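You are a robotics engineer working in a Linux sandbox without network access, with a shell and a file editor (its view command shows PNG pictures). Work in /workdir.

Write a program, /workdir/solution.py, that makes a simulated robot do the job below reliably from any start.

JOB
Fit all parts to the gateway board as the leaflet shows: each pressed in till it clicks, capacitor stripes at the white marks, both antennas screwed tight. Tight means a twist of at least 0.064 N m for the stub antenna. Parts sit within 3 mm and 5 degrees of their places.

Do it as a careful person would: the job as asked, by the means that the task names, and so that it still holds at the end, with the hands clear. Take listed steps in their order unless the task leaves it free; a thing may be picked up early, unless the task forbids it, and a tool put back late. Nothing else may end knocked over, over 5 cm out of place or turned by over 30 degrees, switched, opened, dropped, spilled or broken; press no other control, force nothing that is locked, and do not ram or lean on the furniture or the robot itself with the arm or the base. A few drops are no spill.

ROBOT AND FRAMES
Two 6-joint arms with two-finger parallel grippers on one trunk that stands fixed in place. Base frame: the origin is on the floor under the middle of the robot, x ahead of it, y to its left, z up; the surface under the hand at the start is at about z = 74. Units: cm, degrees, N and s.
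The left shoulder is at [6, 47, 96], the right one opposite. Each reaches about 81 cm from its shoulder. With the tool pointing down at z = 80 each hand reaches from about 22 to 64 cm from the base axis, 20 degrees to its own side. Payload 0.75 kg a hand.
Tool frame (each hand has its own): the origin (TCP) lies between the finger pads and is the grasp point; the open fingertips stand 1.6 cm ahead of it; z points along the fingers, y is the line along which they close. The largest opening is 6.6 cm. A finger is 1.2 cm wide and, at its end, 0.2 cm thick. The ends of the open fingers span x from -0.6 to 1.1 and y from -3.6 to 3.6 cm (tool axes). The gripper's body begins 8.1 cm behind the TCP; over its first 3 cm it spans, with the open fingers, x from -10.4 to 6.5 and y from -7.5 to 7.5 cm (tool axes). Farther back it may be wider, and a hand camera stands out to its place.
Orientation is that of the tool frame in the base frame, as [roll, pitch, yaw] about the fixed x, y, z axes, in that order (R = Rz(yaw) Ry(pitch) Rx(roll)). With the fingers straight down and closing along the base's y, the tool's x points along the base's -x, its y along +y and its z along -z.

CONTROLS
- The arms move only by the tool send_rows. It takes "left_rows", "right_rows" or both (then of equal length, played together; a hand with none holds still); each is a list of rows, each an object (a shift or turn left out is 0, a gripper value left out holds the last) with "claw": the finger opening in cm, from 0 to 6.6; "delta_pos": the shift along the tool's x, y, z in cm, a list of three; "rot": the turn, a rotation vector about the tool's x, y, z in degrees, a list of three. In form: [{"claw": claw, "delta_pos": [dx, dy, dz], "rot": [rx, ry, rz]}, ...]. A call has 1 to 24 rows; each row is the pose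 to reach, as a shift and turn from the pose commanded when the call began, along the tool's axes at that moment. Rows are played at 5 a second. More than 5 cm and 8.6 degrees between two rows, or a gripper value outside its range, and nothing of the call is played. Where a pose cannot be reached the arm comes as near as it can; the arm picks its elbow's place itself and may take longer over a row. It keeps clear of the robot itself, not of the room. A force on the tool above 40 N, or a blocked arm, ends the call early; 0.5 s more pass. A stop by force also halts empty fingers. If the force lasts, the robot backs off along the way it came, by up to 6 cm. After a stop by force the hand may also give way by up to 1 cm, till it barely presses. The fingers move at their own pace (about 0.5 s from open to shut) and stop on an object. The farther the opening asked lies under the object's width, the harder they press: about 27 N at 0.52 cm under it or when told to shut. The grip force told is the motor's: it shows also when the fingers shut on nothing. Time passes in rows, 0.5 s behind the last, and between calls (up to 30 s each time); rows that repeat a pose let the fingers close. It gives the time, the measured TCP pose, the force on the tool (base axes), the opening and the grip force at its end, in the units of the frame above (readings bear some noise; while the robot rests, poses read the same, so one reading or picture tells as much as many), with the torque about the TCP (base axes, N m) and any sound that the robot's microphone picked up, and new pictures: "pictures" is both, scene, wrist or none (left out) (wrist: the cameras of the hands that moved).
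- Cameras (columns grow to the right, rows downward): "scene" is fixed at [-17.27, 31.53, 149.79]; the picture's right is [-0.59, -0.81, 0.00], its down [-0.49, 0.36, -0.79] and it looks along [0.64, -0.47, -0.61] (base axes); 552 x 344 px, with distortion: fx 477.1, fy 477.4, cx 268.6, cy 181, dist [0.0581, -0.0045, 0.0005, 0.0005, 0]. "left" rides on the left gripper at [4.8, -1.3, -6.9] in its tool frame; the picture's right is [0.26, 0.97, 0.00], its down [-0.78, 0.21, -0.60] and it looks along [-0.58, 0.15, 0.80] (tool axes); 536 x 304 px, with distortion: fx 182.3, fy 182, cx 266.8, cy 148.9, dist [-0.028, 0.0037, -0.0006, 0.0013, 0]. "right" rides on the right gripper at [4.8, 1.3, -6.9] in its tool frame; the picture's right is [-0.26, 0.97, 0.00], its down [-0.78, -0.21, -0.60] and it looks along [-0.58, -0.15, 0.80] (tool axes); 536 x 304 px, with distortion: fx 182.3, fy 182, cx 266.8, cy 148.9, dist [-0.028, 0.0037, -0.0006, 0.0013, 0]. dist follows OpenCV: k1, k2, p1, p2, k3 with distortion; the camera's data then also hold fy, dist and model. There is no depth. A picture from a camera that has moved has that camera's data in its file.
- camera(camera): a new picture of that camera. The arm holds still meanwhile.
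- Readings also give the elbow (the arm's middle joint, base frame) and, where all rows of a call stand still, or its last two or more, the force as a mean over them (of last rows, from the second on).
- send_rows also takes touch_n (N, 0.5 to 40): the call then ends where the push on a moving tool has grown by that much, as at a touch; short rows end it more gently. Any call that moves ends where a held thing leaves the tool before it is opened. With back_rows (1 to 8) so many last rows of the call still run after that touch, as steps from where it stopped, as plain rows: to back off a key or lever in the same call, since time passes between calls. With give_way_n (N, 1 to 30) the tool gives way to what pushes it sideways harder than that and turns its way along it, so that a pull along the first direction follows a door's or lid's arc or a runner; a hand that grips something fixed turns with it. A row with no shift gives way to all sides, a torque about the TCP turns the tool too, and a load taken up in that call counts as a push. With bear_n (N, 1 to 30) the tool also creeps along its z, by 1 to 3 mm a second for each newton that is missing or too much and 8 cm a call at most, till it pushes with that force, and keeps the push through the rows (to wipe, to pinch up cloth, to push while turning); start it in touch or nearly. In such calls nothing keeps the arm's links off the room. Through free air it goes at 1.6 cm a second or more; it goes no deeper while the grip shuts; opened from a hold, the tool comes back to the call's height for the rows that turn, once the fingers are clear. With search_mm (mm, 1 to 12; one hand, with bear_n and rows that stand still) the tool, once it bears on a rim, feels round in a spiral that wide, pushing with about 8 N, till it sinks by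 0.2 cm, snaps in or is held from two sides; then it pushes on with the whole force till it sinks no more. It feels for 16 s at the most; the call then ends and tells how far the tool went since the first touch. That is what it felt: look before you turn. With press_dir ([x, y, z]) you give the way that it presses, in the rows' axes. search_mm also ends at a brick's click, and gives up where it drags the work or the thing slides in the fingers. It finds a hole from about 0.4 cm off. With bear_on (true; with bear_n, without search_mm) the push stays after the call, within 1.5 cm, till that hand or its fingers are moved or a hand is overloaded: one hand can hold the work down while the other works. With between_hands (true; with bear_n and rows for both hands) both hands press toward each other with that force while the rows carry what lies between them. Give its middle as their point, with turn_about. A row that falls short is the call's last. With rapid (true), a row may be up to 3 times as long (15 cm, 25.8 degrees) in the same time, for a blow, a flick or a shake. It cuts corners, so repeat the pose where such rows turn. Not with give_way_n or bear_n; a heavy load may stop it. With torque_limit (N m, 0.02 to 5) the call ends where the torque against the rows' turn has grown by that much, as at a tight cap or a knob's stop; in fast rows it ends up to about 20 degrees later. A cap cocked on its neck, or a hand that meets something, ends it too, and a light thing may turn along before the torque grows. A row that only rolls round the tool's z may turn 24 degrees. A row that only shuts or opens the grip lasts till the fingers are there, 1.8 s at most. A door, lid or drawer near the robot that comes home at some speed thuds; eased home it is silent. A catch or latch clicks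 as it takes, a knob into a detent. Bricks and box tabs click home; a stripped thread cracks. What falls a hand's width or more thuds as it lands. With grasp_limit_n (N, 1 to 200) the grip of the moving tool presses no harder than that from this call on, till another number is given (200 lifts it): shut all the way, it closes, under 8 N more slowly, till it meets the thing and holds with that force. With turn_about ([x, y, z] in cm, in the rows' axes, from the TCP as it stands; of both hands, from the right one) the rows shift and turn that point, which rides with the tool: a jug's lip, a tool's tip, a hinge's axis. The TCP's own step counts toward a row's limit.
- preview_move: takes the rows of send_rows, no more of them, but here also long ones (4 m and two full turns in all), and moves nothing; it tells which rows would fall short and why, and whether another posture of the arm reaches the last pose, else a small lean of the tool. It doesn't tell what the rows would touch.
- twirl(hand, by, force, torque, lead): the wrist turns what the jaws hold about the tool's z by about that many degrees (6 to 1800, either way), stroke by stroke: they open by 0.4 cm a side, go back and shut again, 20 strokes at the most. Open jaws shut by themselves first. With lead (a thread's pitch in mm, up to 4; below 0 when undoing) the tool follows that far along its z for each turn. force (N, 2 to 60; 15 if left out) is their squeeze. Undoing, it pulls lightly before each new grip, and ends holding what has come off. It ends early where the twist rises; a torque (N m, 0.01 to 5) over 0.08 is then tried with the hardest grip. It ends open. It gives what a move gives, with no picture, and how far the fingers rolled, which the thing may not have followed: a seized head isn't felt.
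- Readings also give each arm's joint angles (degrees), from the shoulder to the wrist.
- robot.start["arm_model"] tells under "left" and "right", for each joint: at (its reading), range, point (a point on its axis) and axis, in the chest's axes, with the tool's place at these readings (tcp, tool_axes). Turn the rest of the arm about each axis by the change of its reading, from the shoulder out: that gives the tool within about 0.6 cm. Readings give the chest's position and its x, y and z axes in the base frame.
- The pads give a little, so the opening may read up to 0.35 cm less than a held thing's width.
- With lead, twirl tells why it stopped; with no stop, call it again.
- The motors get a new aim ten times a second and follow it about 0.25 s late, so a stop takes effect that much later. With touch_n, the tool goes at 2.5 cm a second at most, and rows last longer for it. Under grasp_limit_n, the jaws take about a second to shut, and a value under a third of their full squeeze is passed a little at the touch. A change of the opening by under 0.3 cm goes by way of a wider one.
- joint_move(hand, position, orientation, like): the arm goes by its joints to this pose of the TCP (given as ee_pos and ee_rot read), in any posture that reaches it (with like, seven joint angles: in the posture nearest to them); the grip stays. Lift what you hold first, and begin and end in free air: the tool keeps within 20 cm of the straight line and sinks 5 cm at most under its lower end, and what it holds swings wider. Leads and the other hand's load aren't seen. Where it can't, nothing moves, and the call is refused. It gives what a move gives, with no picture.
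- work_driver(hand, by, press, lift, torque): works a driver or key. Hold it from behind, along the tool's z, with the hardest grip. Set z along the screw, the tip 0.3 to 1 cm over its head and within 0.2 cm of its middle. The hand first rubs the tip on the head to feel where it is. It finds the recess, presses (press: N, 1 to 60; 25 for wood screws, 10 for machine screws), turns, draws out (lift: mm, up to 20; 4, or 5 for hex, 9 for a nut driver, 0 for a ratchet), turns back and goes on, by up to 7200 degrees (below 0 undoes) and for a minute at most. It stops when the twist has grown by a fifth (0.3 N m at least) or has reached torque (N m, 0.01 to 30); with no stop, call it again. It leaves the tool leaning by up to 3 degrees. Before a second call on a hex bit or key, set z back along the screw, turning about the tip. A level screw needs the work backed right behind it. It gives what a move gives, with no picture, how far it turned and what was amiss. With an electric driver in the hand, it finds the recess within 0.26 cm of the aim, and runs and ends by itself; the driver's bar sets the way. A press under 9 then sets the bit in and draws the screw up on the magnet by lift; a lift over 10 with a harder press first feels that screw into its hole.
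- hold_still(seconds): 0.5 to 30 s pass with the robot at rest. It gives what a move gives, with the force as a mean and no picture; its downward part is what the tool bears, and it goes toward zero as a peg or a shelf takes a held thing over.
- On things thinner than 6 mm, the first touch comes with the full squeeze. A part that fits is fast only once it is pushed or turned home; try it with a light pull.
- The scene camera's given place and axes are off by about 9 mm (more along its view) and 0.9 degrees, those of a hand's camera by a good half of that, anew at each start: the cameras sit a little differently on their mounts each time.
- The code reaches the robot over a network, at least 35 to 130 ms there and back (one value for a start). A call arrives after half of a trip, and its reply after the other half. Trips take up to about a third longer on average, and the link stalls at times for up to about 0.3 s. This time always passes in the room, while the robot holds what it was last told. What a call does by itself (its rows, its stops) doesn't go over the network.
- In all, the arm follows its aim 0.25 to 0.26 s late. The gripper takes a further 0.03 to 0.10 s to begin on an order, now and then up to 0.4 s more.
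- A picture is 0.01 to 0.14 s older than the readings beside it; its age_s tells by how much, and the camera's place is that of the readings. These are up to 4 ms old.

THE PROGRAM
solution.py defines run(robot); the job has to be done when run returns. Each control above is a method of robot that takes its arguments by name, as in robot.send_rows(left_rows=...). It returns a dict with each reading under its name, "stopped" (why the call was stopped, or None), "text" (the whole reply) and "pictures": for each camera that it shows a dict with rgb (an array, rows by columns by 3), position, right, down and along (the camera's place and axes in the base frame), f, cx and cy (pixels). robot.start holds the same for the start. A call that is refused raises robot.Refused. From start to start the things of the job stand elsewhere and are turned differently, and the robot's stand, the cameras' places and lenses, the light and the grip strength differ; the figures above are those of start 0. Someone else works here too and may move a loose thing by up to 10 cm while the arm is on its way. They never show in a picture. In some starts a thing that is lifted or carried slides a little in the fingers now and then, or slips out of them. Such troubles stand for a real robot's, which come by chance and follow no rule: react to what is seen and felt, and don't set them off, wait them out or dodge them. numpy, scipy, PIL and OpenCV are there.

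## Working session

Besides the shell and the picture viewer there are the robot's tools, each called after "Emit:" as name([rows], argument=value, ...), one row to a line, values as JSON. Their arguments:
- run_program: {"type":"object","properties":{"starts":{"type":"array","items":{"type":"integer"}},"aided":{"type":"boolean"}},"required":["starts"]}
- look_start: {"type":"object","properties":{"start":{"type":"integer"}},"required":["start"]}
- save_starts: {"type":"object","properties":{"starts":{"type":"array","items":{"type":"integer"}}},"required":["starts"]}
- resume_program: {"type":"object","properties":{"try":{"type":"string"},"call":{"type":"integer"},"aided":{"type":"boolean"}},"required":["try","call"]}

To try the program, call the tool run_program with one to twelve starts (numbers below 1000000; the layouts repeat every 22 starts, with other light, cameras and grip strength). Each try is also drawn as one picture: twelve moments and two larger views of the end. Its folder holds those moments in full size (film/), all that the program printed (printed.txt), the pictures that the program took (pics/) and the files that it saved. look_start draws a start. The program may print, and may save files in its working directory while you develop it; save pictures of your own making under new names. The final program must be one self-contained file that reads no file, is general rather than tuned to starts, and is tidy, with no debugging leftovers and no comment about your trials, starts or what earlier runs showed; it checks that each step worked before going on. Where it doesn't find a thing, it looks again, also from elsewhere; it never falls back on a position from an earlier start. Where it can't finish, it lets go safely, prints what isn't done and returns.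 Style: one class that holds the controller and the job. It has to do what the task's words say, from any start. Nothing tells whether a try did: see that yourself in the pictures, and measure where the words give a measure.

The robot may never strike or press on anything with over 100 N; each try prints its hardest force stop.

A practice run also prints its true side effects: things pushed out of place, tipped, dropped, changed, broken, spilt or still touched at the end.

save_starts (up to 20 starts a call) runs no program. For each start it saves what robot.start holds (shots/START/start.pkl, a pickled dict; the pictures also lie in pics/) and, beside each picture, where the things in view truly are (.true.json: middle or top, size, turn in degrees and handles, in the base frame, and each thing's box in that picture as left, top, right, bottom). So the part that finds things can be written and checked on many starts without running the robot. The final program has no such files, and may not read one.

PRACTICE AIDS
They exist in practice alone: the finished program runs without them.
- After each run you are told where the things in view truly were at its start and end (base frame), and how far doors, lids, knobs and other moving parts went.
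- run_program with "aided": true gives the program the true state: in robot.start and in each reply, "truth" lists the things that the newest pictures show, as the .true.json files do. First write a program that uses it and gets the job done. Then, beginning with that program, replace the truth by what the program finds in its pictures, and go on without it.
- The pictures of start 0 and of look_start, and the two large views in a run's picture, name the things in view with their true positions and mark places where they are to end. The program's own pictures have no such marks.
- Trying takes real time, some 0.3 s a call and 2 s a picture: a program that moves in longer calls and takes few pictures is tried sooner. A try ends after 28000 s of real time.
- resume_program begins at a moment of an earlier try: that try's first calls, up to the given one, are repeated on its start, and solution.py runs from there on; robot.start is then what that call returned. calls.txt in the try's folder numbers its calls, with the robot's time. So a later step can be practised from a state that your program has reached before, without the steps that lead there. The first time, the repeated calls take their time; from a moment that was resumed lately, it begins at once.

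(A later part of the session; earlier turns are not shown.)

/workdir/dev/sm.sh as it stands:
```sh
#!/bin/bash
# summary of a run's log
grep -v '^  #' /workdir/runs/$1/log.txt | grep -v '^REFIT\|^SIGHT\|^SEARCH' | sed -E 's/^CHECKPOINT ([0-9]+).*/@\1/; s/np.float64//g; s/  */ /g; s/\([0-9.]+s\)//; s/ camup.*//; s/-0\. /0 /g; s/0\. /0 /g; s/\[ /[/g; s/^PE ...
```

```bash
cd /workdir; cat dev/fake.py dev/t66.py dev/t59.py; cat src/b_parts.py
```

```text
from lib import *
class Up(pickle.Unpickler):
    def persistent_load(s,n): return [k for k in MODELS if k.name==n][0]
def state(run,n):
    s=GatewayAssembler.__new__(GatewayAssembler); vars(s).update(Up(open(f'/workdir/runs/{run}/st/{n}.pkl','rb')).load())
    for a in s.arms.values(): a.in_step=True
    if not hasattr(s,'setbacks'): s.setbacks=[]
    return s
def views(run,lo=0,hi=1e9):
    import io
    for f in sorted(glob.glob(f'/workdir/runs/{run}/views*.pkl')):
        for d in pickle.load(open(f,'rb')):
            if d and lo<=d['n']<=hi:
                v=Record(**d); v.rgb=cv2.imdecode(np.frombuffer(v.rgb,np.uint8),1).astype(np.float32); v.parts=Up(io.BytesIO(v.parts)).load(); yield v
def full(v):
    v.finger_distance=finger_distance(v.lens,v.rgb.shape,v.mount,round(v.width,1)); v.scenery=scenery_of(v,v.station,v.leaflet); return v
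from fake import *
from t59 import over
import sys
ims=[]
for arg in sys.argv[2:]:
  run,ns=arg.split(':'); ns=[int(x) for x in ns.split(',')]
  for v in views(run):
    if v.n in ns:
        P=[p for p in v.parts if p.state=='held'] or [min((p for p in v.parts if sys.argv[1] in p.kind.name),key=lambda p:np.linalg.norm(p.place[:3,3]-v.tool[:3,3]))]
        p=P[0]; pl=v.tool@p.in_hand if p.state=='held' else p.place
        c=apply(inverse(v.camera),middle_of(p.kind,pl)); u=project(v.lens,c); h=int(2.6*182/c[2]); o=np.maximum(u.astype(int)-h,0); sc=260/(2*h)
        im=big(v.rgb[o[1]:o[1]+2*h,o[0]:o[0]+2*h],sc); 
        if p.kind.name=='capacitor':
            dots(im,project(v.lens,apply(inverse(v.camera)@pl,[(-1.07*np.cos(a),1.07*np.sin(a),z) for a in(-.42,.42) for z in(.6,3.57)])),sc,(255,0,0),2,o)
            dots(im,project(v.lens,apply(inverse(v.camera)@pl,[(-.5,0,0),(.5,0,0)])),sc,(255,255,0),2,o)
        else: wire(im,v.lens,inverse(v.camera)@pl,p.kind.bulk[0],sc,o=o)
        cv2.putText(im,f'{run[-2:]} {v.n}',(4,16),0,.5,(255,0,255),2); ims.append(im)
show(ims,6)
from fake import *
import sys
# overlay of the nearest part's model, zoomed: t59.py RUN n1,n2 kindword
def over(v,kind,place,S=7,R=45):
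    c=project(v.lens,apply(inverse(v.camera),middle_of(kind,place))).astype(int); o=np.maximum(c-R,0)
    im=big(v.rgb[o[1]:o[1]+2*R,o[0]:o[0]+2*R]**.75*4,S)
    e=kind.edges; eye=inverse(place)@v.camera; f=(unit(eye[:3,3]-e.points)[:,None]*e.normals).sum(-1)
    k=np.nonzero((f.prod(1)<0)|((f.min(1)>0)&(e.normals.prod(1).sum(1)<.5)))[0]
    k=k[first_piece(kind.pieces,eye[:3,3],e.points[k]-eye[:3,3])[1]>.997]
    dots(im,project(v.lens,apply(inverse(eye),e.points[k])),S,(255,0,0),1.3,o); cv2.putText(im,str(v.n),(4,16),0,.55,(255,255,0),2); return im
if __name__=='__main__':
  ims=[]
  for run,ns in zip(sys.argv[2::2],sys.argv[3::2]):
    ns=[int(x) for x in ns.split(',')]
    for v in views(run,min(ns),max(ns)):
      if v.n in ns:
        P=[p for p in v.parts if sys.argv[1] in p.kind.name]
        for p in P:
            if p.state=='held': p.place=v.tool@p.in_hand
        p=min(P,key=lambda p:np.linalg.norm(p.place[:3,3]-v.tool[:3,3])); ims.append(over(v,p.kind,p.place))
  show(ims,3)


# ---------------------------------------------------------------- the parts
# Each part's frame has the station's axes when the part is seated, and its origin at the part's lowest end.

# Clouds of each material's colours in (warmth, tint, lightness): the middle, and the spread's triangular root.
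COLOURS = (
    ("mat", (-22, -1, 53), (3.6, 0.4, 2.3, -8.1, -0.3, 16.2)),
    ("mat", (-23, -1, 89), (2.9, 0.0, 1.5, 2.2, -1.6, 15.7)),
    ("mat", (-18, -2, 126), (3.9, 0.0, 1.2, 9.4, -1.4, 10.1)),
    ("tray", (21, 17, 45), (6.9, 2.9, 2.7, -1.7, 5.5, 23.1)),
    ("tray", (19, 16, 92), (3.6, 0.8, 1.8, -8.5, -6.1, 15.0)),
    ("tray", (11, 10, 134), (4.2, 2.4, 1.9, -8.8, -4.7, 9.5)),
    ("orange", (57, 6, 54), (15.1, -2.4, 3.8, 2.9, -4.1, 20.6)),
    ("orange", (58, -8, 108), (20.2, -4.0, 5.6, -15.5, -8.3, 8.8)),
    ("red", (65, 41, 53), (15.1, 6.4, 2.9, 4.5, -12.9, 21.6)),
    ("blue", (-60, -4, 82), (10.7, 1.0, 4.5, 14.8, -23.7, 13.5)),
    ("navy", (-41, 12, 58), (10.7, 0.5, 3.9, 1.3, -6.4, 28.9)),
    ("green", (-10, -34, 39), (7.2, -0.7, 8.4, -2.5, -15.4, 24.5)),
    ("green", (-3, -32, 108), (4.2, 2.9, 10.7, 5.2, 13.6, 13.0)),
    ("white", (2, 1, 111), (3.0, 0.1, 1.4, -1.7, 0.5, 14.0)),
    ("white", (2, 0, 142), (2.7, 0.3, 1.2, -1.1, -1.8, 12.2)),
    ("black", (-2, 3, -1), (6.1, 1.5, 2.2, -0.3, 5.6, 27.8)),
    ("gold", (32, -11, 73), (11.6, -2.3, 2.9, -3.8, -10.6, 38.8)),
    ("purple", (-12, 38, 58), (8.0, 0.0, 11.0, 0.0, 0.0, 30.0)))
MAT_COLOUR = np.array([0.85, 1.0, 1.12])
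PLAIN = list(dict.fromkeys(name for name, _, _ in COLOURS))
# How much a colour speaks for a material, where that is not the usual: for its own colour and against all others.
LIKENESS = {
    "white": dict(navy=-1), "black": dict(green=-0.6), "green": dict(black=-0.2, gold=0.3), "purple": dict(navy=0.3),
    "navy": dict(blue=0.3, black=0, purple=0.3, white=-0.5), "blue": dict(navy=0.3, white=0), "red": dict(white=0, orange=0),
    "orange": dict(gold=0.3, red=0.3, white=-0.2), "gold": dict(white=0.2, black=0.1, green=0.3, orange=0, mat=-0.4, tray=-0.4),
    "pale": dict(white=1, mat=-0.3, tray=-0.3, navy=-1), "mirror": dict(white=0.2, mat=0, tray=0, navy=-0.7),
    "disc": dict(white=0.8, mat=0.2, tray=0.2, gold=0.5, black=0.2, navy=-1), "fin": dict(black=1, mat=-0.4, tray=-0.4),
    "shade": dict(black=0.4, gold=0.3, orange=0.1, mat=-0.1, tray=-0.1), "print": dict(white=1, black=0.5),
    "hole": dict(green=0.8, gold=1.2, black=1.5), "screw": dict(green=0.8, white=1.5, gold=1, black=1, mat=0.5, tray=0.5),
    "pin": dict(white=1, mat=0, tray=0, navy=0, black=0, green=0)}
MATERIALS = list(dict.fromkeys(PLAIN + list(LIKENESS)))
EVIDENCE = np.array([[LIKENESS.get(material, {}).get(seen, 1 if seen == material else -1 if k < 2 else -0.4)
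                      for material in MATERIALS] + [0] for k, seen in enumerate(PLAIN)], np.float32)
# Details that show as small dark (-1) or bright (1) spots, and how much that counts.
SPOTS = {"print": (-1, 1.0), "hole": (-1, 0.7), "screw": (1, 0.7), "pin": (1, 3.0)}


def even_directions(count):
    height, around = 1 - (2 * np.arange(count) + 1) / count, np.arange(count) * np.pi * (3 - np.sqrt(5))
    return np.c_[np.sqrt(1 - height ** 2)[:, None] * np.c_[np.cos(around), np.sin(around)], height]


DIRECTIONS = even_directions(150)


def first_piece(pieces, origin, rays):
    """The number of the piece that each ray meets first (-1 for none), and after how many ray lengths."""
    depths = np.array([entry(piece, origin, rays) for piece in pieces])
    return np.where(np.isfinite(depths.min(0)), depths.argmin(0), -1), depths.min(0)


def surface_samples(pieces, count):
    """Points over the pieces, with the area that each stands for and the directions it is seen from."""
    rng = np.random.default_rng(0)
    sides = [np.cross(*(piece.triangles[:, i] - piece.triangles[:, 0] for i in (1, 2))) / 2 for piece in pieces]
    areas = [np.linalg.norm(side, axis=1) for side in sides]
    shares = np.array([area.sum() ** 0.75 for area in areas])
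    points, normals, materials = [], [], []
    for piece, area, n in zip(pieces, areas, np.ceil(count * shares / shares.sum()).astype(int)):
        corners = piece.triangles[np.searchsorted(np.cumsum(area), (np.arange(n) + 0.5) / n * area.sum())]
        s, t = np.sqrt((np.arange(n) * 0.7549 + rng.random()) % 1), (np.arange(n) * 0.5698 + rng.random()) % 1
        spots = (np.c_[1 - s, s * (1 - t), s * t][..., None] * corners).sum(1)
        face = (spots @ piece.planes[:, :3].T + piece.planes[:, 3]).argmax(1)
        points.append(spots)
        normals.append(piece.planes[face, :3] * area.sum() / max(n, 1))
        materials += [MATERIALS.index(piece.material)] * n
    points, normals = np.concatenate(points), np.concatenate(normals)
    seen = np.array([first_piece(pieces, 100 * d, points - 100 * d)[1] > 0.9999 for d in DIRECTIONS])
    facing = DIRECTIONS @ unit(normals).T > 0
    kept = (seen & facing).any(0)
    palette, layers = np.unique(np.array(materials)[kept], return_inverse=True)
    return Record(points=points[kept], normals=normals[kept], palette=palette, layers=layers, seen=(seen | ~facing)[:, kept])


def edge_samples(pieces):
    """Points along the pieces' edges, with their directions, the normals of the two faces and the piece's number."""
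    rows = []
    for number, piece in enumerate(pieces):
        if np.sort(np.ptp(piece.vertices, axis=0))[1] > 0.2:
            for line, sides in zip(piece.lines, piece.sides):
                if np.linalg.norm(line[1] - line[0]) > 0.14:
                    rows += [(*found, piece.planes[sides, :3], number) for found in zip(*along_lines([line], 0.25))]
    return Record(**dict(zip(("points", "directions", "normals", "pieces"), map(np.array, zip(*rows)))))


def resting(corners, middle, up):
    """The pose in which a body lies on a level floor with this direction up and its middle over the origin."""
    up = unit(np.array(up, float))
    axis = unit(np.cross(up, EZ)) if abs(up[2]) < 1 else EX
    return pose(-((corners - middle) @ up).min() * EZ, about(axis, slant(-up))) @ pose(-middle)


def model(name, sockets, colour, pieces, bulk, symmetry, ups, seat, cylinder=False):
    """A kind of part: its visible pieces, the plain bodies that enclose it and how often it repeats in a turn."""
    corners = np.concatenate([piece.vertices for piece in pieces])
    return Record(name=name, sockets=sockets, colour=colour, pieces=pieces, bulk=bulk, hull=solid(corners),
                  rests=np.array([resting(corners, bulk[0].vertices.mean(0), up) for up in ups]),
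                  height=corners[:, 2].max(), area=np.sort(np.ptp(bulk[0].vertices, axis=0))[::2].prod(),
                  symmetry=about(EZ, np.arange(0, 360, 360 // symmetry)),
                  materials=np.array([MATERIALS.index(piece.material) for piece in pieces] + [-1]),
                  samples=surface_samples(pieces, 260), edges=edge_samples(pieces), seat=np.array(seat),
                  cylinder=cylinder, grasps=None)


def shield_can(name, socket, x, y):
    pieces = [block(x - 0.02, y - 0.02, (0, 1.19), "mirror"), block(x - 0.02, y - 0.02, (1.19, 1.2), "white")]
    return model(name, [socket], "white", pieces, [block(x, y, (0, 1.2))], 4 if x == y else 2, [EZ, -EZ], (0, 0, 0))


def heat_sink():
    fins = [block(2.58, y, (0.22, 2.0), "black") for y in ((-1.22, -1.12), (1.12, 1.22))] + [block(2.5, 2.24, (0.22, 1.96), "fin")]
    return model("heat sink", ["U1", "U2"], "black", [block(2.58, 4.37, (0, 0.22), "black")] + fins,
                 [block(2.6, 2.46, (0, 2.0)), block(2.6, 4.4, (0, 0.25))], 2, [EZ, EX, -EZ], (0, 0, 0.07))


def fuse(colour, socket):
    pieces = [block(1.78, 0.38, (0.65, 1.72), colour), block(1.88, 0.48, (1.72, 1.88), colour)]
    pieces += [block(x, 0.06, (0, 0.65), "pale") for x in ((-0.72, -0.2), (0.2, 0.72))]
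    return model(colour + " fuse", [socket], colour, pieces, [block(1.85, 0.5, (0.65, 1.9)), block(1.44, 0.08, (0, 0.65))], 2, [(0, 1, 0.055)], (0, 0, 0.2))


def terminal_plug(ways, socket):
    bulk = [block((-0.66, 0.69), 0.762 * ways - 0.03, (0.9, 2.49), "green"), block((-0.25, 0.65), 0.762 * ways - 0.2, (0, 0.9), "green")]
    pieces = list(bulk)
    for y in 0.762 * (np.arange(ways) - (ways - 1) / 2):
        pieces += [block((-0.67, -0.66), (y - 0.22, y + 0.22), (1.28, 1.8), "hole"),
                   rod(0.45, (2.49, 2.5), "screw", (0.1, y), 8)]
    return model("%d-way plug" % ways, [socket], "green", pieces, bulk, 1, [EZ, EX, -EX, EY, -EY, -EZ], (-0.28, 0, 0.08))


def relay():
    pieces = [block(2.3, 1.5, (1.08, 3.35), "orange"), block(2.24, 1.44, (0.82, 1.08), "shade")]
    pieces += [block(x, (y - 0.03, y + 0.03), (0, 0.8), "shade") for x in ((-0.85, -0.3), (0.3, 0.85)) for y in (-0.4, 0.4)]
    return model("relay", ["K1", "K2", "K3"], "orange", pieces, [block(2.4, 1.6, (0.8, 3.4)), block(1.7, 0.88, (0, 0.8))], 2, [EZ, EX, EY, -EZ], (-0.05, 0, 0.18))


def capacitor():
    body = solid(np.r_[rod(2.14, (0.65, 3.52)).vertices, rod(2.04, (0.6, 3.57)).vertices], "navy")
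    arc = np.radians(np.linspace(-24, 24, 4))
    stripe = solid([(-r * np.cos(a), r * np.sin(a), z) for a in arc for r in (0.86, 1.09) for z in (0.62, 3.575)], "pale")
    pieces = [body, stripe, rod(1.6, (3.57, 3.58), "disc")] + [rod(0.17, (0, 0.6), "pin", (x, 0), 5) for x in (-0.5, 0.5)]
    return model("capacitor", ["C1", "C2"], "navy", pieces, [rod(2.18, (0.6, 3.6)), block(1.15, 0.15, (0, 0.6))], 1,
                 [*about(EZ, np.arange(0, 360, 30)) @ EX, -EZ], (0, 0, -0.55), True)


def radio_card(colour, socket, key):
    pieces = [block(1.1, 3.37, (0.7, 3.49), "white"), block(0.95, 3.1, (3.49, 3.5), colour)]
    pieces += [block(0.16, y, (0, 0.7), "gold") for y in ((-1.4, key - 0.25), (key + 0.25, 1.4))]
    pieces += [block((-0.56, -0.55), 1.9, (1.35, 2.0), "print"), block((-0.56, -0.55), 2.3, (2.35, 2.8), "print")]
    return model(colour + " radio card", [socket], "white", pieces, [block(1.16, 3.4, (0.7, 3.5)), block(0.16, 2.8, (0, 0.7))], 1, [-EX, EX, EY, -EY, -EZ], (0, 0, 0.2))


def antenna():
    pieces = [rod((1.15, 1.0), (1.0, 5.7), "black", sides=12), rod(1.4, (0, 1.0), "black", sides=12)]
    bulk = [rod(1.13, (1.3, 3.3), sides=12), pieces[1], rod(1.13, (1.0, 5.8), sides=12)]
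    return model("antenna", ["ANT1", "ANT2"], "black", pieces, bulk, 12, [EZ, (1, 0, 0.05)], (0, 0, 0.5), True)


# The leaflet's steps, in order.
STEPS = ([shield_can("medium can", "SH1", 2.9, 3.7), shield_can("small can", "SH2", 2.7, 2.7),
          shield_can("long can", "SH3", 2.5, 4.9)], [heat_sink()], [fuse("red", "F1"), fuse("blue", "F2")],
         [terminal_plug(3, "J1"), terminal_plug(4, "J2"), terminal_plug(5, "J3")], [relay()], [capacitor()],
         [radio_card("orange", "M1", 0.5), radio_card("purple", "M2", -0.5)], [antenna()])
MODELS = [kind for step in STEPS for kind in step]
```

```bash
cd /workdir; dev/sm.sh 021_start2 150 | grep -v "^FEEL_IN.*True" | cut -c1-140 | head -220
```

```text
see long can [27.5 2.5 74.6] up[-0.01 -0.01 1. ] m1.01; heat sink [62. -12.6 74.9] up[0 0 1.] m0.70; capacitor [57.6 -61.2 75.5] up[0 -1. -0
@42 see medium can [36. 18.1 74.5] up[0 -0.01 1. ] m1.20 ex 
@44 PLAN medium can [36. 18.1 74.5] up[0 -0.01 1. ] m1.20 ex -> left None more1 slant 0>0 w2.90+1.4 tip[0 0 0.48] y[-1. 0 0.]
@56 see medium can [32.5 -3.7 74.6] up[0 0 1.] m1.27 ex; antenna [44.4 -8.4 77. ] up[-0.38 0.66 0.65] m0.82 lean 
@59 PLAN medium can [32.5 -3.7 74.6] up[0 0 1.] m1.27 ex -> right SH1 more0 slant 0>0 w3.70+1.4 tip[0 0 0.48] y[0 1. 0.]
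PRESS_HOME medium can True off [0 0 -0.09 -0.17 0.59 -0.12] 
@78 see long can [27.4 2.5 74.5] up[-0.01 -0.01 1. ] m1.10 ex; antenna [44.5 -9.3 75.3] up[1. 0 0.05] m0.67; blue fuse [51.4 -12.9 74.8] up[
@83 PLAN long can [27.4 2.5 74.5] up[-0.01 -0.01 1. ] m1.10 ex -> right SH3 more0 slant 1>0 w4.90+1.4 tip[0 0 0.48] y[0 -1. 0.]
PRESS_HOME long can True off [0.02 -0.01 -0.01 -0.24 0.41 -0.08] 
@103 see purple radio card [56. 8.3 75. ] up[-1. 0 -0.01] m1.02 ex; blue fuse [51.8 -11.9 74.5] up[0.02 0.87 0.48] m0.64 lean 
@106 see orange radio card [51.3 -47.1 75.3] up[-0.99 -0.15 -0.03] m1.04 ex lean; small can [47.1 -53.8 75. ] up[-0.01 0.01 1. ] m1.04 ex 
@110 PLAN small can [47.1 -53.8 75. ] up[-0.01 0.01 1. ] m1.04 ex -> right SH2 more0 slant 1>0 w2.70+1.4 tip[0 0 0.48] y[1. 0 0.]
PRESS_HOME small can True off [0.07 -0.06 -0.13 0.14 -0.16 -0.07] 
@129 see heat sink [62. -12.6 74.9] up[0 0 1.] m0.94 ex; blue fuse [52.5 -13.2 75. ] up[0.01 -0.92 -0.38] m1.10 lean; orange radio card [47.
@132 PLAN heat sink [62. -12.6 74.9] up[0 0 1.] m0.94 ex -> right U1 more0 slant 30>30 w2.60+1.4 tip[0 -0.36 1. ] y[-1. 0 0.]
PRESS_HOME heat sink True off [0.03 0 0.04 0.31 -0.25 0.86] 
@152 see heat sink [34.8 -59.5 74.9] up[0 -0.01 1. ] m0.93 ex; purple radio card [27. -25.7 75.7] up[0 1. -0.] m0.50 
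@155 PLAN heat sink [34.8 -59.5 74.9] up[0 -0.01 1. ] m0.93 ex -> right U2 more0 slant 1>0 w2.60+1.4 tip[0 0 0.76] y[-1. 0 0.]
PRESS_HOME heat sink True off [0.03 0.08 -0.04 0.22 0.57 0.46] 
@176 see antenna [43.1 -7.8 77.3] up[0 0 1.] m0.68; blue fuse [52.1 -13.1 74.7] up[0.04 -0.93 -0.35] m1.13 lean 
@178 see antenna [42.3 -8.7 76.9] up[0.01 0 1. ] m0.76; antenna [43.5 -8.4 77.3] up[0 0 1.] m0.49 ex; blue fuse [52.2 -13.1 74.6] up[-0.03 0
@181 PLAN blue fuse [52.2 -13.1 74.6] up[-0.03 0.93 -0.35] m1.08 ex lean -> right None more1 slant 21>3 w1.85+0.5 tip[0 0 1.03] y[1. 0 0.]
TROUBLE the blue fuse is not gripped as it should be
@194 see blue fuse [53.1 -13. 74.7] up[0.01 -0.95 -0.32] m1.26 lean 
@196 see antenna [43.5 -8.5 77.4] up[0 0 1.] m0.53 ex; blue fuse [53.2 -13. 74.5] up[0.06 -0.95 -0.31] m1.00 ex lean 
@199 PLAN blue fuse [53.2 -13. 74.5] up[0.06 -0.95 -0.31] m1.00 ex lean NONE 
PLAN_SNATCH blue fuse [53.2 -13. 74.5] up[0.06 -0.95 -0.31] m1.00 ex lean right cost 5.8 slant 12 y[0.99 0.06 -0.09] w1.9 o2.8 
@213 see blue fuse [32.1 -36.1 74.2] up[0 1. 0.05] m0.99 
@216 see blue fuse [32.1 -36.1 74.2] up[0 1. 0.05] m1.30 ex; antenna [46.8 -71.7 75.3] up[1. 0 0.05] m1.16; antenna [44. -65.1 75.3] up[1. 0
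@218 PLAN blue fuse [32.1 -36.1 74.2] up[0 1. 0.05] m1.30 ex -> right F2 more0 slant 57>30 w1.85+1.4 tip[0 0.36 1.15] y[-1. 0 0.]
PRESS_HOME blue fuse True off [-0.03 0.06 -0.09 -0.21 -0.24 1.48] 
@245 see relay [44.6 11.3 76.1] up[0 0 1.] m1.05 ex 
@248 see relay [30.2 -76.4 75.7] up[0.01 0.01 1. ] m1.05 ex 
@252 see relay [50.8 19.1 75.7] up[0 0 1.] m0.93 ex 
see 
see orange radio card [44.2 -7.2 76.5] up[-0.84 -0.53 0.07] m0.52 lean; antenna [44.3 -66.2 75.4] up[1. 0 0.05] m0.25; red fuse [60.7 -37.9 
@264 see red fuse [60.7 -38. 74.2] up[0 1. 0.05] m0.92 ex 
@267 PLAN red fuse [60.7 -38. 74.2] up[0 1. 0.05] m0.92 ex -> right None more1 slant 3>3 w1.85+1.4 tip[0 0 1.27] y[-1. 0 0.]
@280 see red fuse [32.3 -34.8 74.2] up[0 1. 0.05] m0.54 ex 
@284 PLAN red fuse [32.3 -34.8 74.2] up[0 1. 0.05] m0.54 ex -> right F1 more0 slant 47>40 w1.85+1.4 tip[0 0.24 1.27] y[-1. 0 0.]
PRESS_HOME red fuse True off [-0.05 0.04 -0.01 -1.34 0 1.44] 
@306 see 5-way plug [66.7 -66.4 75.2] up[0 0 1.] m1.26 ex 
@310 PLAN 5-way plug [66.7 -66.4 75.2] up[0 0 1.] m1.26 ex -> right J3 more0 slant 20>20 w1.35+1.4 tip[0.01 -0.24 1.58] y[-1. 0 0.]
PRESS_HOME 5-way plug False off [-0.14 -0.08 0.38 -0.74 -1.14 1.55] 
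FEEL_IN 5-way plug False off [-0.29 -0.01 0.74 -0.08 -0.01 0.38] depth 0.92 
PRESS_HOME 5-way plug False off [-0.24 -0.08 0.25 -0.36 -0.49 0.87] 
TROUBLE the 5-way plug does not go into J3
@416 see 
@418 see 4-way plug [50.8 -1.9 75.6] up[-0.01 0 1. ] m1.08 ex 
@420 PLAN 4-way plug [50.8 -1.9 75.6] up[-0.01 0 1. ] m1.08 ex -> right J2 more0 slant 30>30 w1.35+1.4 tip[0.02 0.36 1.58] y[1. 0 0.]
PRESS_HOME 4-way plug False off [-0.21 -0.07 0.25 0.84 1.5 -2.28] 
PRESS_HOME 4-way plug False off [-0.25 -0.22 0.08 0.46 2.43 -0.5 ] 
PRESS_HOME 4-way plug False off [-0.23 -0.18 0.23 0.6 1.65 -2.91] 
TROUBLE the 4-way plug does not go into J2
TROUBLE the right arm was stopped: stopped in row 3 (right hand): the force on the tool passed its limit at 40 N (the readings are from afte
@484 see 5-way plug [37.9 -18.4 76.5] up[0.76 0.05 -0.64] m0.77 lean; 5-way plug [35.1 -37.4 74.7] up[1. 0 -0.] m1.06; 4-way plug [32.9 -31.
@487 PLAN 3-way plug [33.7 -27.4 75.2] up[0.01 0 1. ] m1.40 ex -> right J1 more0 slant 31>30 w2.26+1.4 tip[0.25 0 1.58] y[0 1. 0.]
PRESS_HOME 3-way plug False off [0.09 -0.05 0.13 -0.92 -1.33 0.48] 
PRESS_HOME 3-way plug False off [0.24 0.08 0.18 -1.12 -0.28 0.25] 
PRESS_HOME 3-way plug False off [0.19 0.33 0.24 -0.25 -1.07 2.34] 
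TROUBLE the 3-way plug does not go into J1
@551 PLAN 4-way plug [32.9 -31.5 75.4] up[0 1. -0.] m1.14 ex NONE 
PLAN_SNATCH 4-way plug [32.9 -31.5 75.4] up[0 1. -0.] m1.14 ex right cost 0.0 slant 45 y[-1. -0.01 0.01] w1.4 o2.2 
@567 PLAN 5-way plug [37. -25.3 78.6] up[0.1 0.99 -0.12] m0.87 ex lean -> right J3 more0 slant 57>40 w1.35+0.5 tip[0.01 0.24 2.06] y[-1. 0 0
TROUBLE the 5-way plug is not gripped as it should be
@581 PLAN 5-way plug [38. -28.3 77.2] up[0.89 0.06 0.45] m0.74 ex lean -> right None more1 slant 47>20 w3.78+1.4 tip[0.14 0 0.98] y[0 -1. 0.
TROUBLE the right hand lost its part
@594 see 3-way plug [28.1 -30.6 74.6] up[1. 0 0.] m1.25 
@596 see 3-way plug [28.1 -30.6 74.6] up[1. 0 -0.] m1.10 ex; 5-way plug [42.1 -45.8 74.9] up[-0.88 0.14 -0.45] m0.98 lean; 5-way plug [36.4 
@599 PLAN 3-way plug [28.1 -30.6 74.6] up[1. 0 -0.] m1.10 ex -> right None more1 slant 0>0 w2.26+1.4 tip[-0.23 0 1.7 ] y[0 -1. 0.]
@610 see 5-way plug [37.6 -31.7 77.4] up[0.93 0.03 0.35] m0.84 ex lean; 5-way plug [38.8 -24.8 78.4] up[-0.89 0.21 0.41] m0.60 lean; orange 
@613 PLAN 4-way plug [37.7 -34.5 74.7] up[1. 0 -0.] m0.85 ex NONE 
PLAN_SNATCH 4-way plug [37.7 -34.5 74.7] up[1. 0 -0.] m0.85 ex right cost 1.7 slant 29 y[0.06 -0.97 -0.23] w3.0 o4.3 
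TROUBLE the right arm was stopped: stopped in row 5 (right hand): the force on the tool passed its limit at 44 N (the readings are from afte
@620 PLAN 5-way plug [37.6 -31.7 77.4] up[0.93 0.03 0.35] m0.84 ex lean -> right J3 more0 slant 39>30 w3.78+0.5 tip[-0.1 0 2.06] y[0 1. 0.]
TROUBLE the 5-way plug is not gripped as it should be
@635 see 4-way plug [29.4 -21. 75.4] up[0 1. -0.] m1.00 ex; orange radio card [30.5 11.3 75.7] up[0 1. -0.] m0.67; orange radio card [33.4 7
@639 PLAN 4-way plug [29.4 -21. 75.4] up[0 1. -0.] m1.00 ex -> right J2 more0 slant 50>40 w1.35+1.4 tip[0.01 -0.48 1.7 ] y[-1. 0 0.]
PRESS_HOME 4-way plug False off [0.04 0.15 0.5 -2.23 0.01 1.16] 
PRESS_HOME 4-way plug False off [0.25 0.2 0.25 -1.33 -0.26 1.68] 
PRESS_HOME 4-way plug False off [-0.1 0.02 0.52 -1.98 -0.2 1.74] 
TROUBLE the 4-way plug does not go into J2
@701 see 3-way plug [29.2 0.2 74.6] up[1. 0 -0.] m1.17 ex 
@704 PLAN 3-way plug [29.2 0.2 74.6] up[1. 0 -0.] m1.17 ex -> right J1 more0 slant 50>40 w2.26+1.4 tip[0.01 0 1.58] y[0 1. 0.]
PRESS_HOME 3-way plug False off [0.33 0.16 0.59 1.07 0.93 0.18] 
PRESS_HOME 3-way plug False off [0.05 -0.03 0.16 0.17 1.63 -2.28] 
FEEL_IN 3-way plug False off [-0.34 -0.01 0.62 -0.56 0.49 -0.95] depth 0.92 
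TROUBLE the 3-way plug does not go into J1
@801 see 3-way plug [26.9 -31.1 74.6] up[1. 0 -0.] m1.05 
@803 see 5-way plug [38.6 -31.8 80.3] up[-0.03 0.25 -0.97] m0.86 lean; 5-way plug [35. -37.5 74.7] up[1. 0 0.] m1.08; 5-way plug [38.7 -38.6
@806 see 
@809 see 4-way plug [24.7 -5.5 74.6] up[1. 0 -0.] m1.03; 3-way plug [26.9 -31.5 74.7] up[1. 0 0.] m1.06; 3-way plug [38.1 -21.1 77.8] up[0 0
@811 see 4-way plug [24.7 -5.6 74.6] up[1. 0 0.] m1.06 ex 
@815 PLAN 4-way plug [24.7 -5.6 74.6] up[1. 0 0.] m1.06 ex NONE 
PLAN_SNATCH 4-way plug [24.7 -5.6 74.6] up[1. 0 0.] m1.06 ex right cost 1.0 slant 55 y[0.01 -0.99 -0.15] w3.0 o4.1 
TROUBLE the 4-way plug is not gripped as it should be
@838 see 5-way plug [38.5 -41.4 76.8] up[-0.46 0.73 -0.5 ] m1.08 lean; 5-way plug [38.3 -36.6 76.2] up[-0.07 -0.23 -0.97] m0.80 lean; orange
@841 see 5-way plug [38.9 -37.1 76.9] up[-0.1 0 -1. ] m0.89 ex lean; 5-way plug [39.4 -41.7 77.1] up[0.89 -0.01 -0.46] m0.87 ex lean; purple
@843 PLAN 5-way plug [38.9 -37.1 76.9] up[-0.1 0 -1. ] m0.89 ex lean -> right None more1 slant 41>50 w1.35+1.4 tip[0.01 0.36 1.33] y[-1. 0 0
TROUBLE the right arm was stopped: stopped in row 4 (right hand): the force on the tool passed its limit at 42 N (the readings are from afte
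@854 PLAN 5-way plug [39.4 -41.7 77.1] up[0.89 -0.01 -0.46] m0.87 ex lean -> right None more1 slant 7>20 w3.78+0.5 tip[-0.1 0 1.94] y[0 1. 0
TROUBLE the 5-way plug is not gripped as it should be
@868 PLAN 4-way plug [39.2 -34. 75.5] up[-0.12 -0.99 0.02] m0.80 ex lean NONE 
PLAN_SNATCH 4-way plug [39.2 -34. 75.5] up[-0.12 -0.99 0.02] m0.80 ex lean right cost 4.5 slant 16 y[0.99 0.16 -0.04] w1.4 o2.7 
TROUBLE the 4-way plug is not gripped as it should be
@881 see 
@883 see 5-way plug [35. -37.5 74.6] up[1. 0 -0.] m1.09 ex 
@886 PLAN 5-way plug [35. -37.5 74.6] up[1. 0 -0.] m1.09 ex -> right None more1 slant 0>0 w3.78+1.4 tip[-0.23 0 1.7 ] y[0 -1. 0.]
@899 see 5-way plug [32.7 -26.5 74.6] up[1. 0 -0.] m1.16 ex 
@902 PLAN 5-way plug [32.7 -26.5 74.6] up[1. 0 -0.] m1.16 ex -> right J3 more0 slant 50>40 w3.78+1.4 tip[0.01 0 1.58] y[0 1. 0.]
PRESS_HOME 5-way plug True off [0.03 -0.06 -0.03 1.24 -0.11 -0.6 ] 
@920 see 3-way plug [26.9 -31.1 74.6] up[1. 0 -0.] m1.07 ex 
@923 PLAN 3-way plug [26.9 -31.1 74.6] up[1. 0 -0.] m1.07 ex -> right None more1 slant 0>0 w2.26+1.4 tip[-0.23 0 1.7 ] y[0 1. 0.]
@937 see 3-way plug [32.7 -30.8 74.6] up[1. 0 0.] m1.08 ex 
@940 PLAN 3-way plug [32.7 -30.8 74.6] up[1. 0 0.] m1.08 ex -> right J1 more0 slant 50>40 w2.26+1.4 tip[0.01 0 1.58] y[0 1. 0.]
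PRESS_HOME 3-way plug True off [-0.08 0.04 -0.02 1.28 2. -0.78] 
@969 see 4-way plug [25.6 -4.5 74.6] up[1. 0 -0.] m1.18 
@971 see 4-way plug [25.6 -4.5 74.5] up[1. 0 -0.] m1.10 ex 
@973 PLAN 4-way plug [25.6 -4.5 74.5] up[1. 0 -0.] m1.10 ex -> right None more1 slant 20>20 w3.02+1.4 tip[-0.1 0 1.94] y[0 1. 0.]
@984 see 4-way plug [32.7 -30.8 74.6] up[1. 0 0.] m1.07 ex 
@987 PLAN 4-way plug [32.7 -30.8 74.6] up[1. 0 0.] m1.07 ex -> right J2 more0 slant 40>50 w3.02+1.4 tip[-0.1 0 1.7] y[0 1. 0.]
TROUBLE the right hand cannot get there
@1002 see 4-way plug [32.9 -30.2 74.6] up[1. 0 -0.] m1.10 ex 
@1005 PLAN 4-way plug [32.9 -30.2 74.6] up[1. 0 -0.] m1.10 ex -> right J2 more0 slant 50>40 w3.02+1.4 tip[0.01 0 1.58] y[0 1. 0.]
PRESS_HOME 4-way plug True off [-0.07 -0.02 0.02 0.59 0.59 -0.64] 
@1031 PLAN relay [44.6 11.3 76.1] up[0 0 1.] m1.05 ex -> left None more1 slant 0>0 w2.40+1.4 tip[0 0 1.38] y[1. 0 0.]
TROUBLE the relay is not gripped as it should be
@1043 PLAN relay [50.8 19.1 75.7] up[0 0 1.] m0.93 ex -> left None more1 slant 0>0 w2.40+1.4 tip[0 0 1.38] y[-1. 0 0.]
@1056 see relay [44.5 11.4 76.1] up[0.01 0 1. ] m1.04 ex 
@1059 PLAN relay [44.5 11.4 76.1] up[0.01 0 1. ] m1.04 ex -> left None more1 slant 0>0 w2.40+1.4 tip[0 0 1.38] y[1. 0 0.]
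@1071 see relay [29.3 7.5 75.7] up[0 0 1.] m0.88 ex 
@1074 PLAN relay [29.3 7.5 75.7] up[0 0 1.] m0.88 ex -> right K1 more0 slant 10>10 w2.40+1.4 tip[0 0.12 1.5 ] y[1. 0 0.]
PRESS_HOME relay True off [0.02 0.09 0.17 0.36 0.66 -0.39] 
@1095 see relay [29.5 -0.7 75.7] up[0 0 1.] m0.97 ex 
@1098 PLAN relay [29.5 -0.7 75.7] up[0 0 1.] m0.97 ex -> right K2 more0 slant 0>0 w2.40+1.4 tip[0 0 1.38] y[1. 0 0.]
PRESS_HOME relay True off [0.06 -0.02 0.03 0.82 0.37 -0.43] 
see 
see orange radio card [51.4 -47.1 75.3] up[-0.99 -0.1 0.01] m0.27 lean; relay [49. -36.5 77.9] up[0.7 -0.7 0.09] m0.32 lean 
@1140 see 
see 
see antenna [43.8 -64.8 77.3] up[0 0 1.] m0.30; relay [30.3 -76.3 75.6] up[0 0 1.] m0.92 
@1146 see relay [30.2 -76.3 75.6] up[0 0 1.] m0.90 ex 
@1148 PLAN relay [30.2 -76.3 75.6] up[0 0 1.] m0.90 ex -> right K3 more0 slant 0>0 w2.40+1.4 tip[0 0 1.38] y[-1. 0 0.]
PRESS_HOME relay True off [-0.05 0.07 0.01 0.2 1.42 -0.84] 
@1176 see capacitor [57.6 -61.2 75.5] up[0.01 -1. 0 ] m1.02 ex 
@1179 PLAN capacitor [57.6 -61.2 75.5] up[0.01 -1. 0 ] m1.02 ex -> right None more1 slant 14>15 w2.18+1.4 tip[-0.06 0.23 2.1 ] y[-0.97 -0.26
@1191 see capacitor [51.7 -53. 75.5] up[0.96 -0.28 0 ] m1.00 ex 
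@1194 PLAN capacitor [51.7 -53. 75.5] up[0.96 -0.28 0 ] m1.00 ex -> right None more1 slant 14>0 w2.17+1.4 tip[-0.21 0.12 2.46] y[-0.5 -0.87 
TROUBLE the capacitor does not sit in the hand as planned
@1209 see capacitor [33. -21.8 75. ] up[0.55 -0.83 0 ] m1.01 ex; purple radio card [29.3 16.5 75.7] up[0 0 -1.] m0.19 
@1212 PLAN capacitor [33. -21.8 75. ] up[0.55 -0.83 0 ] m1.01 ex -> right C1 more0 slant 46>45 w2.15+1.4 tip[-0.08 0.08 1.74] y[0.71 0.71 0 
FEEL_IN capacitor False off [-0.11 -0.05 0.52 0.59 0.78 -0.05] depth 0.60 
FEEL_IN capacitor False off [-0.04 -0.18 0.51 -0.25 -0.08 -0.55] depth 0.60 
FEEL_IN capacitor False off [0.12 0.07 0.46 -0.75 0.05 -0.26] depth 0.60 
TROUBLE the capacitor does not go into C1
@1374 see capacitor [33.3 -30.4 75. ] up[0.97 -0.26 0 ] m1.14 ex 
@1377 PLAN capacitor [33.3 -30.4 75. ] up[0.97 -0.26 0 ] m1.14 ex -> right None more1 slant 0>15 w2.18+1.4 tip[-0.23 0.06 2.1 ] y[-0.26 -0.9
@1391 see capacitor [31.4 -30.5 75. ] up[0.97 0.25 0.01] m1.07 
@1393 see capacitor [32.7 -21.7 75. ] up[0.43 -0.9 0 ] m0.97 ex; purple radio card [30.4 11. 75.8] up[0 0 -1.] m0.16 
@1395 PLAN capacitor [32.7 -21.7 75. ] up[0.43 -0.9 0 ] m0.97 ex -> right None more1 slant 4>0 w2.17+1.4 tip[-0.12 0.21 2.1 ] y[-0.87 -0.5 0
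@1405 see capacitor [32.5 -21.9 75. ] up[0.36 -0.93 0 ] m1.03 ex 
@1408 PLAN capacitor [32.5 -21.9 75. ] up[0.36 -0.93 0 ] m1.03 ex -> right C1 more0 slant 50>45 w2.15+0.9 tip[0 0 1.74] y[0.71 0.71 0 ]
FEEL_IN capacitor False off [0 0.06 0.5 0.1 0.38 -0.69] depth 0.60 
FEEL_IN capacitor False off [0.17 -0.21 0.49 -0.09 0.24 -0.54] depth 0.60 
FEEL_IN capacitor False off [-0.14 0.02 0.49 0.63 0.2 -1.36] depth 0.60 
TROUBLE the capacitor does not go into C1
@1558 see capacitor [31.3 -30.5 75. ] up[0.91 0.41 0 ] m1.04 ex 
@1561 PLAN capacitor [31.3 -30.5 75. ] up[0.91 0.41 0 ] m1.04 ex -> right None more2 slant 9>15 w2.18+1.4 tip[-0.23 -0.06 2.1 ] y[0.26 -0.97
@1574 see capacitor [32.8 -30.3 75. ] up[0.95 -0.31 0 ] m1.03 ex; antenna [44. -65.3 75.3] up[1. 0 0.05] m0.54 
@1577 PLAN capacitor [32.8 -30.3 75. ] up[0.95 -0.31 0 ] m1.03 ex -> right None more1 slant 12>0 w2.17+1.4 tip[-0.21 0.12 2.1 ] y[0.5 0.87 0
@1589 see capacitor [32.7 -21.8 75. ] up[0.89 -0.45 0 ] m1.07 ex 
@1592 PLAN_SNATCH capacitor [32.7 -21.8 75. ] up[0.89 -0.45 0 ] m1.07 ex right cost 0.0 slant 26 y[0.46 0.89 -0.01] w2.2 o2.9 
@1606 see capacitor [28.1 -24.1 75. ] up[0.95 -0.31 0 ] m1.08 ex 
@1611 real 4847.305887937546 cpu 282.178589302 mem 289
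```

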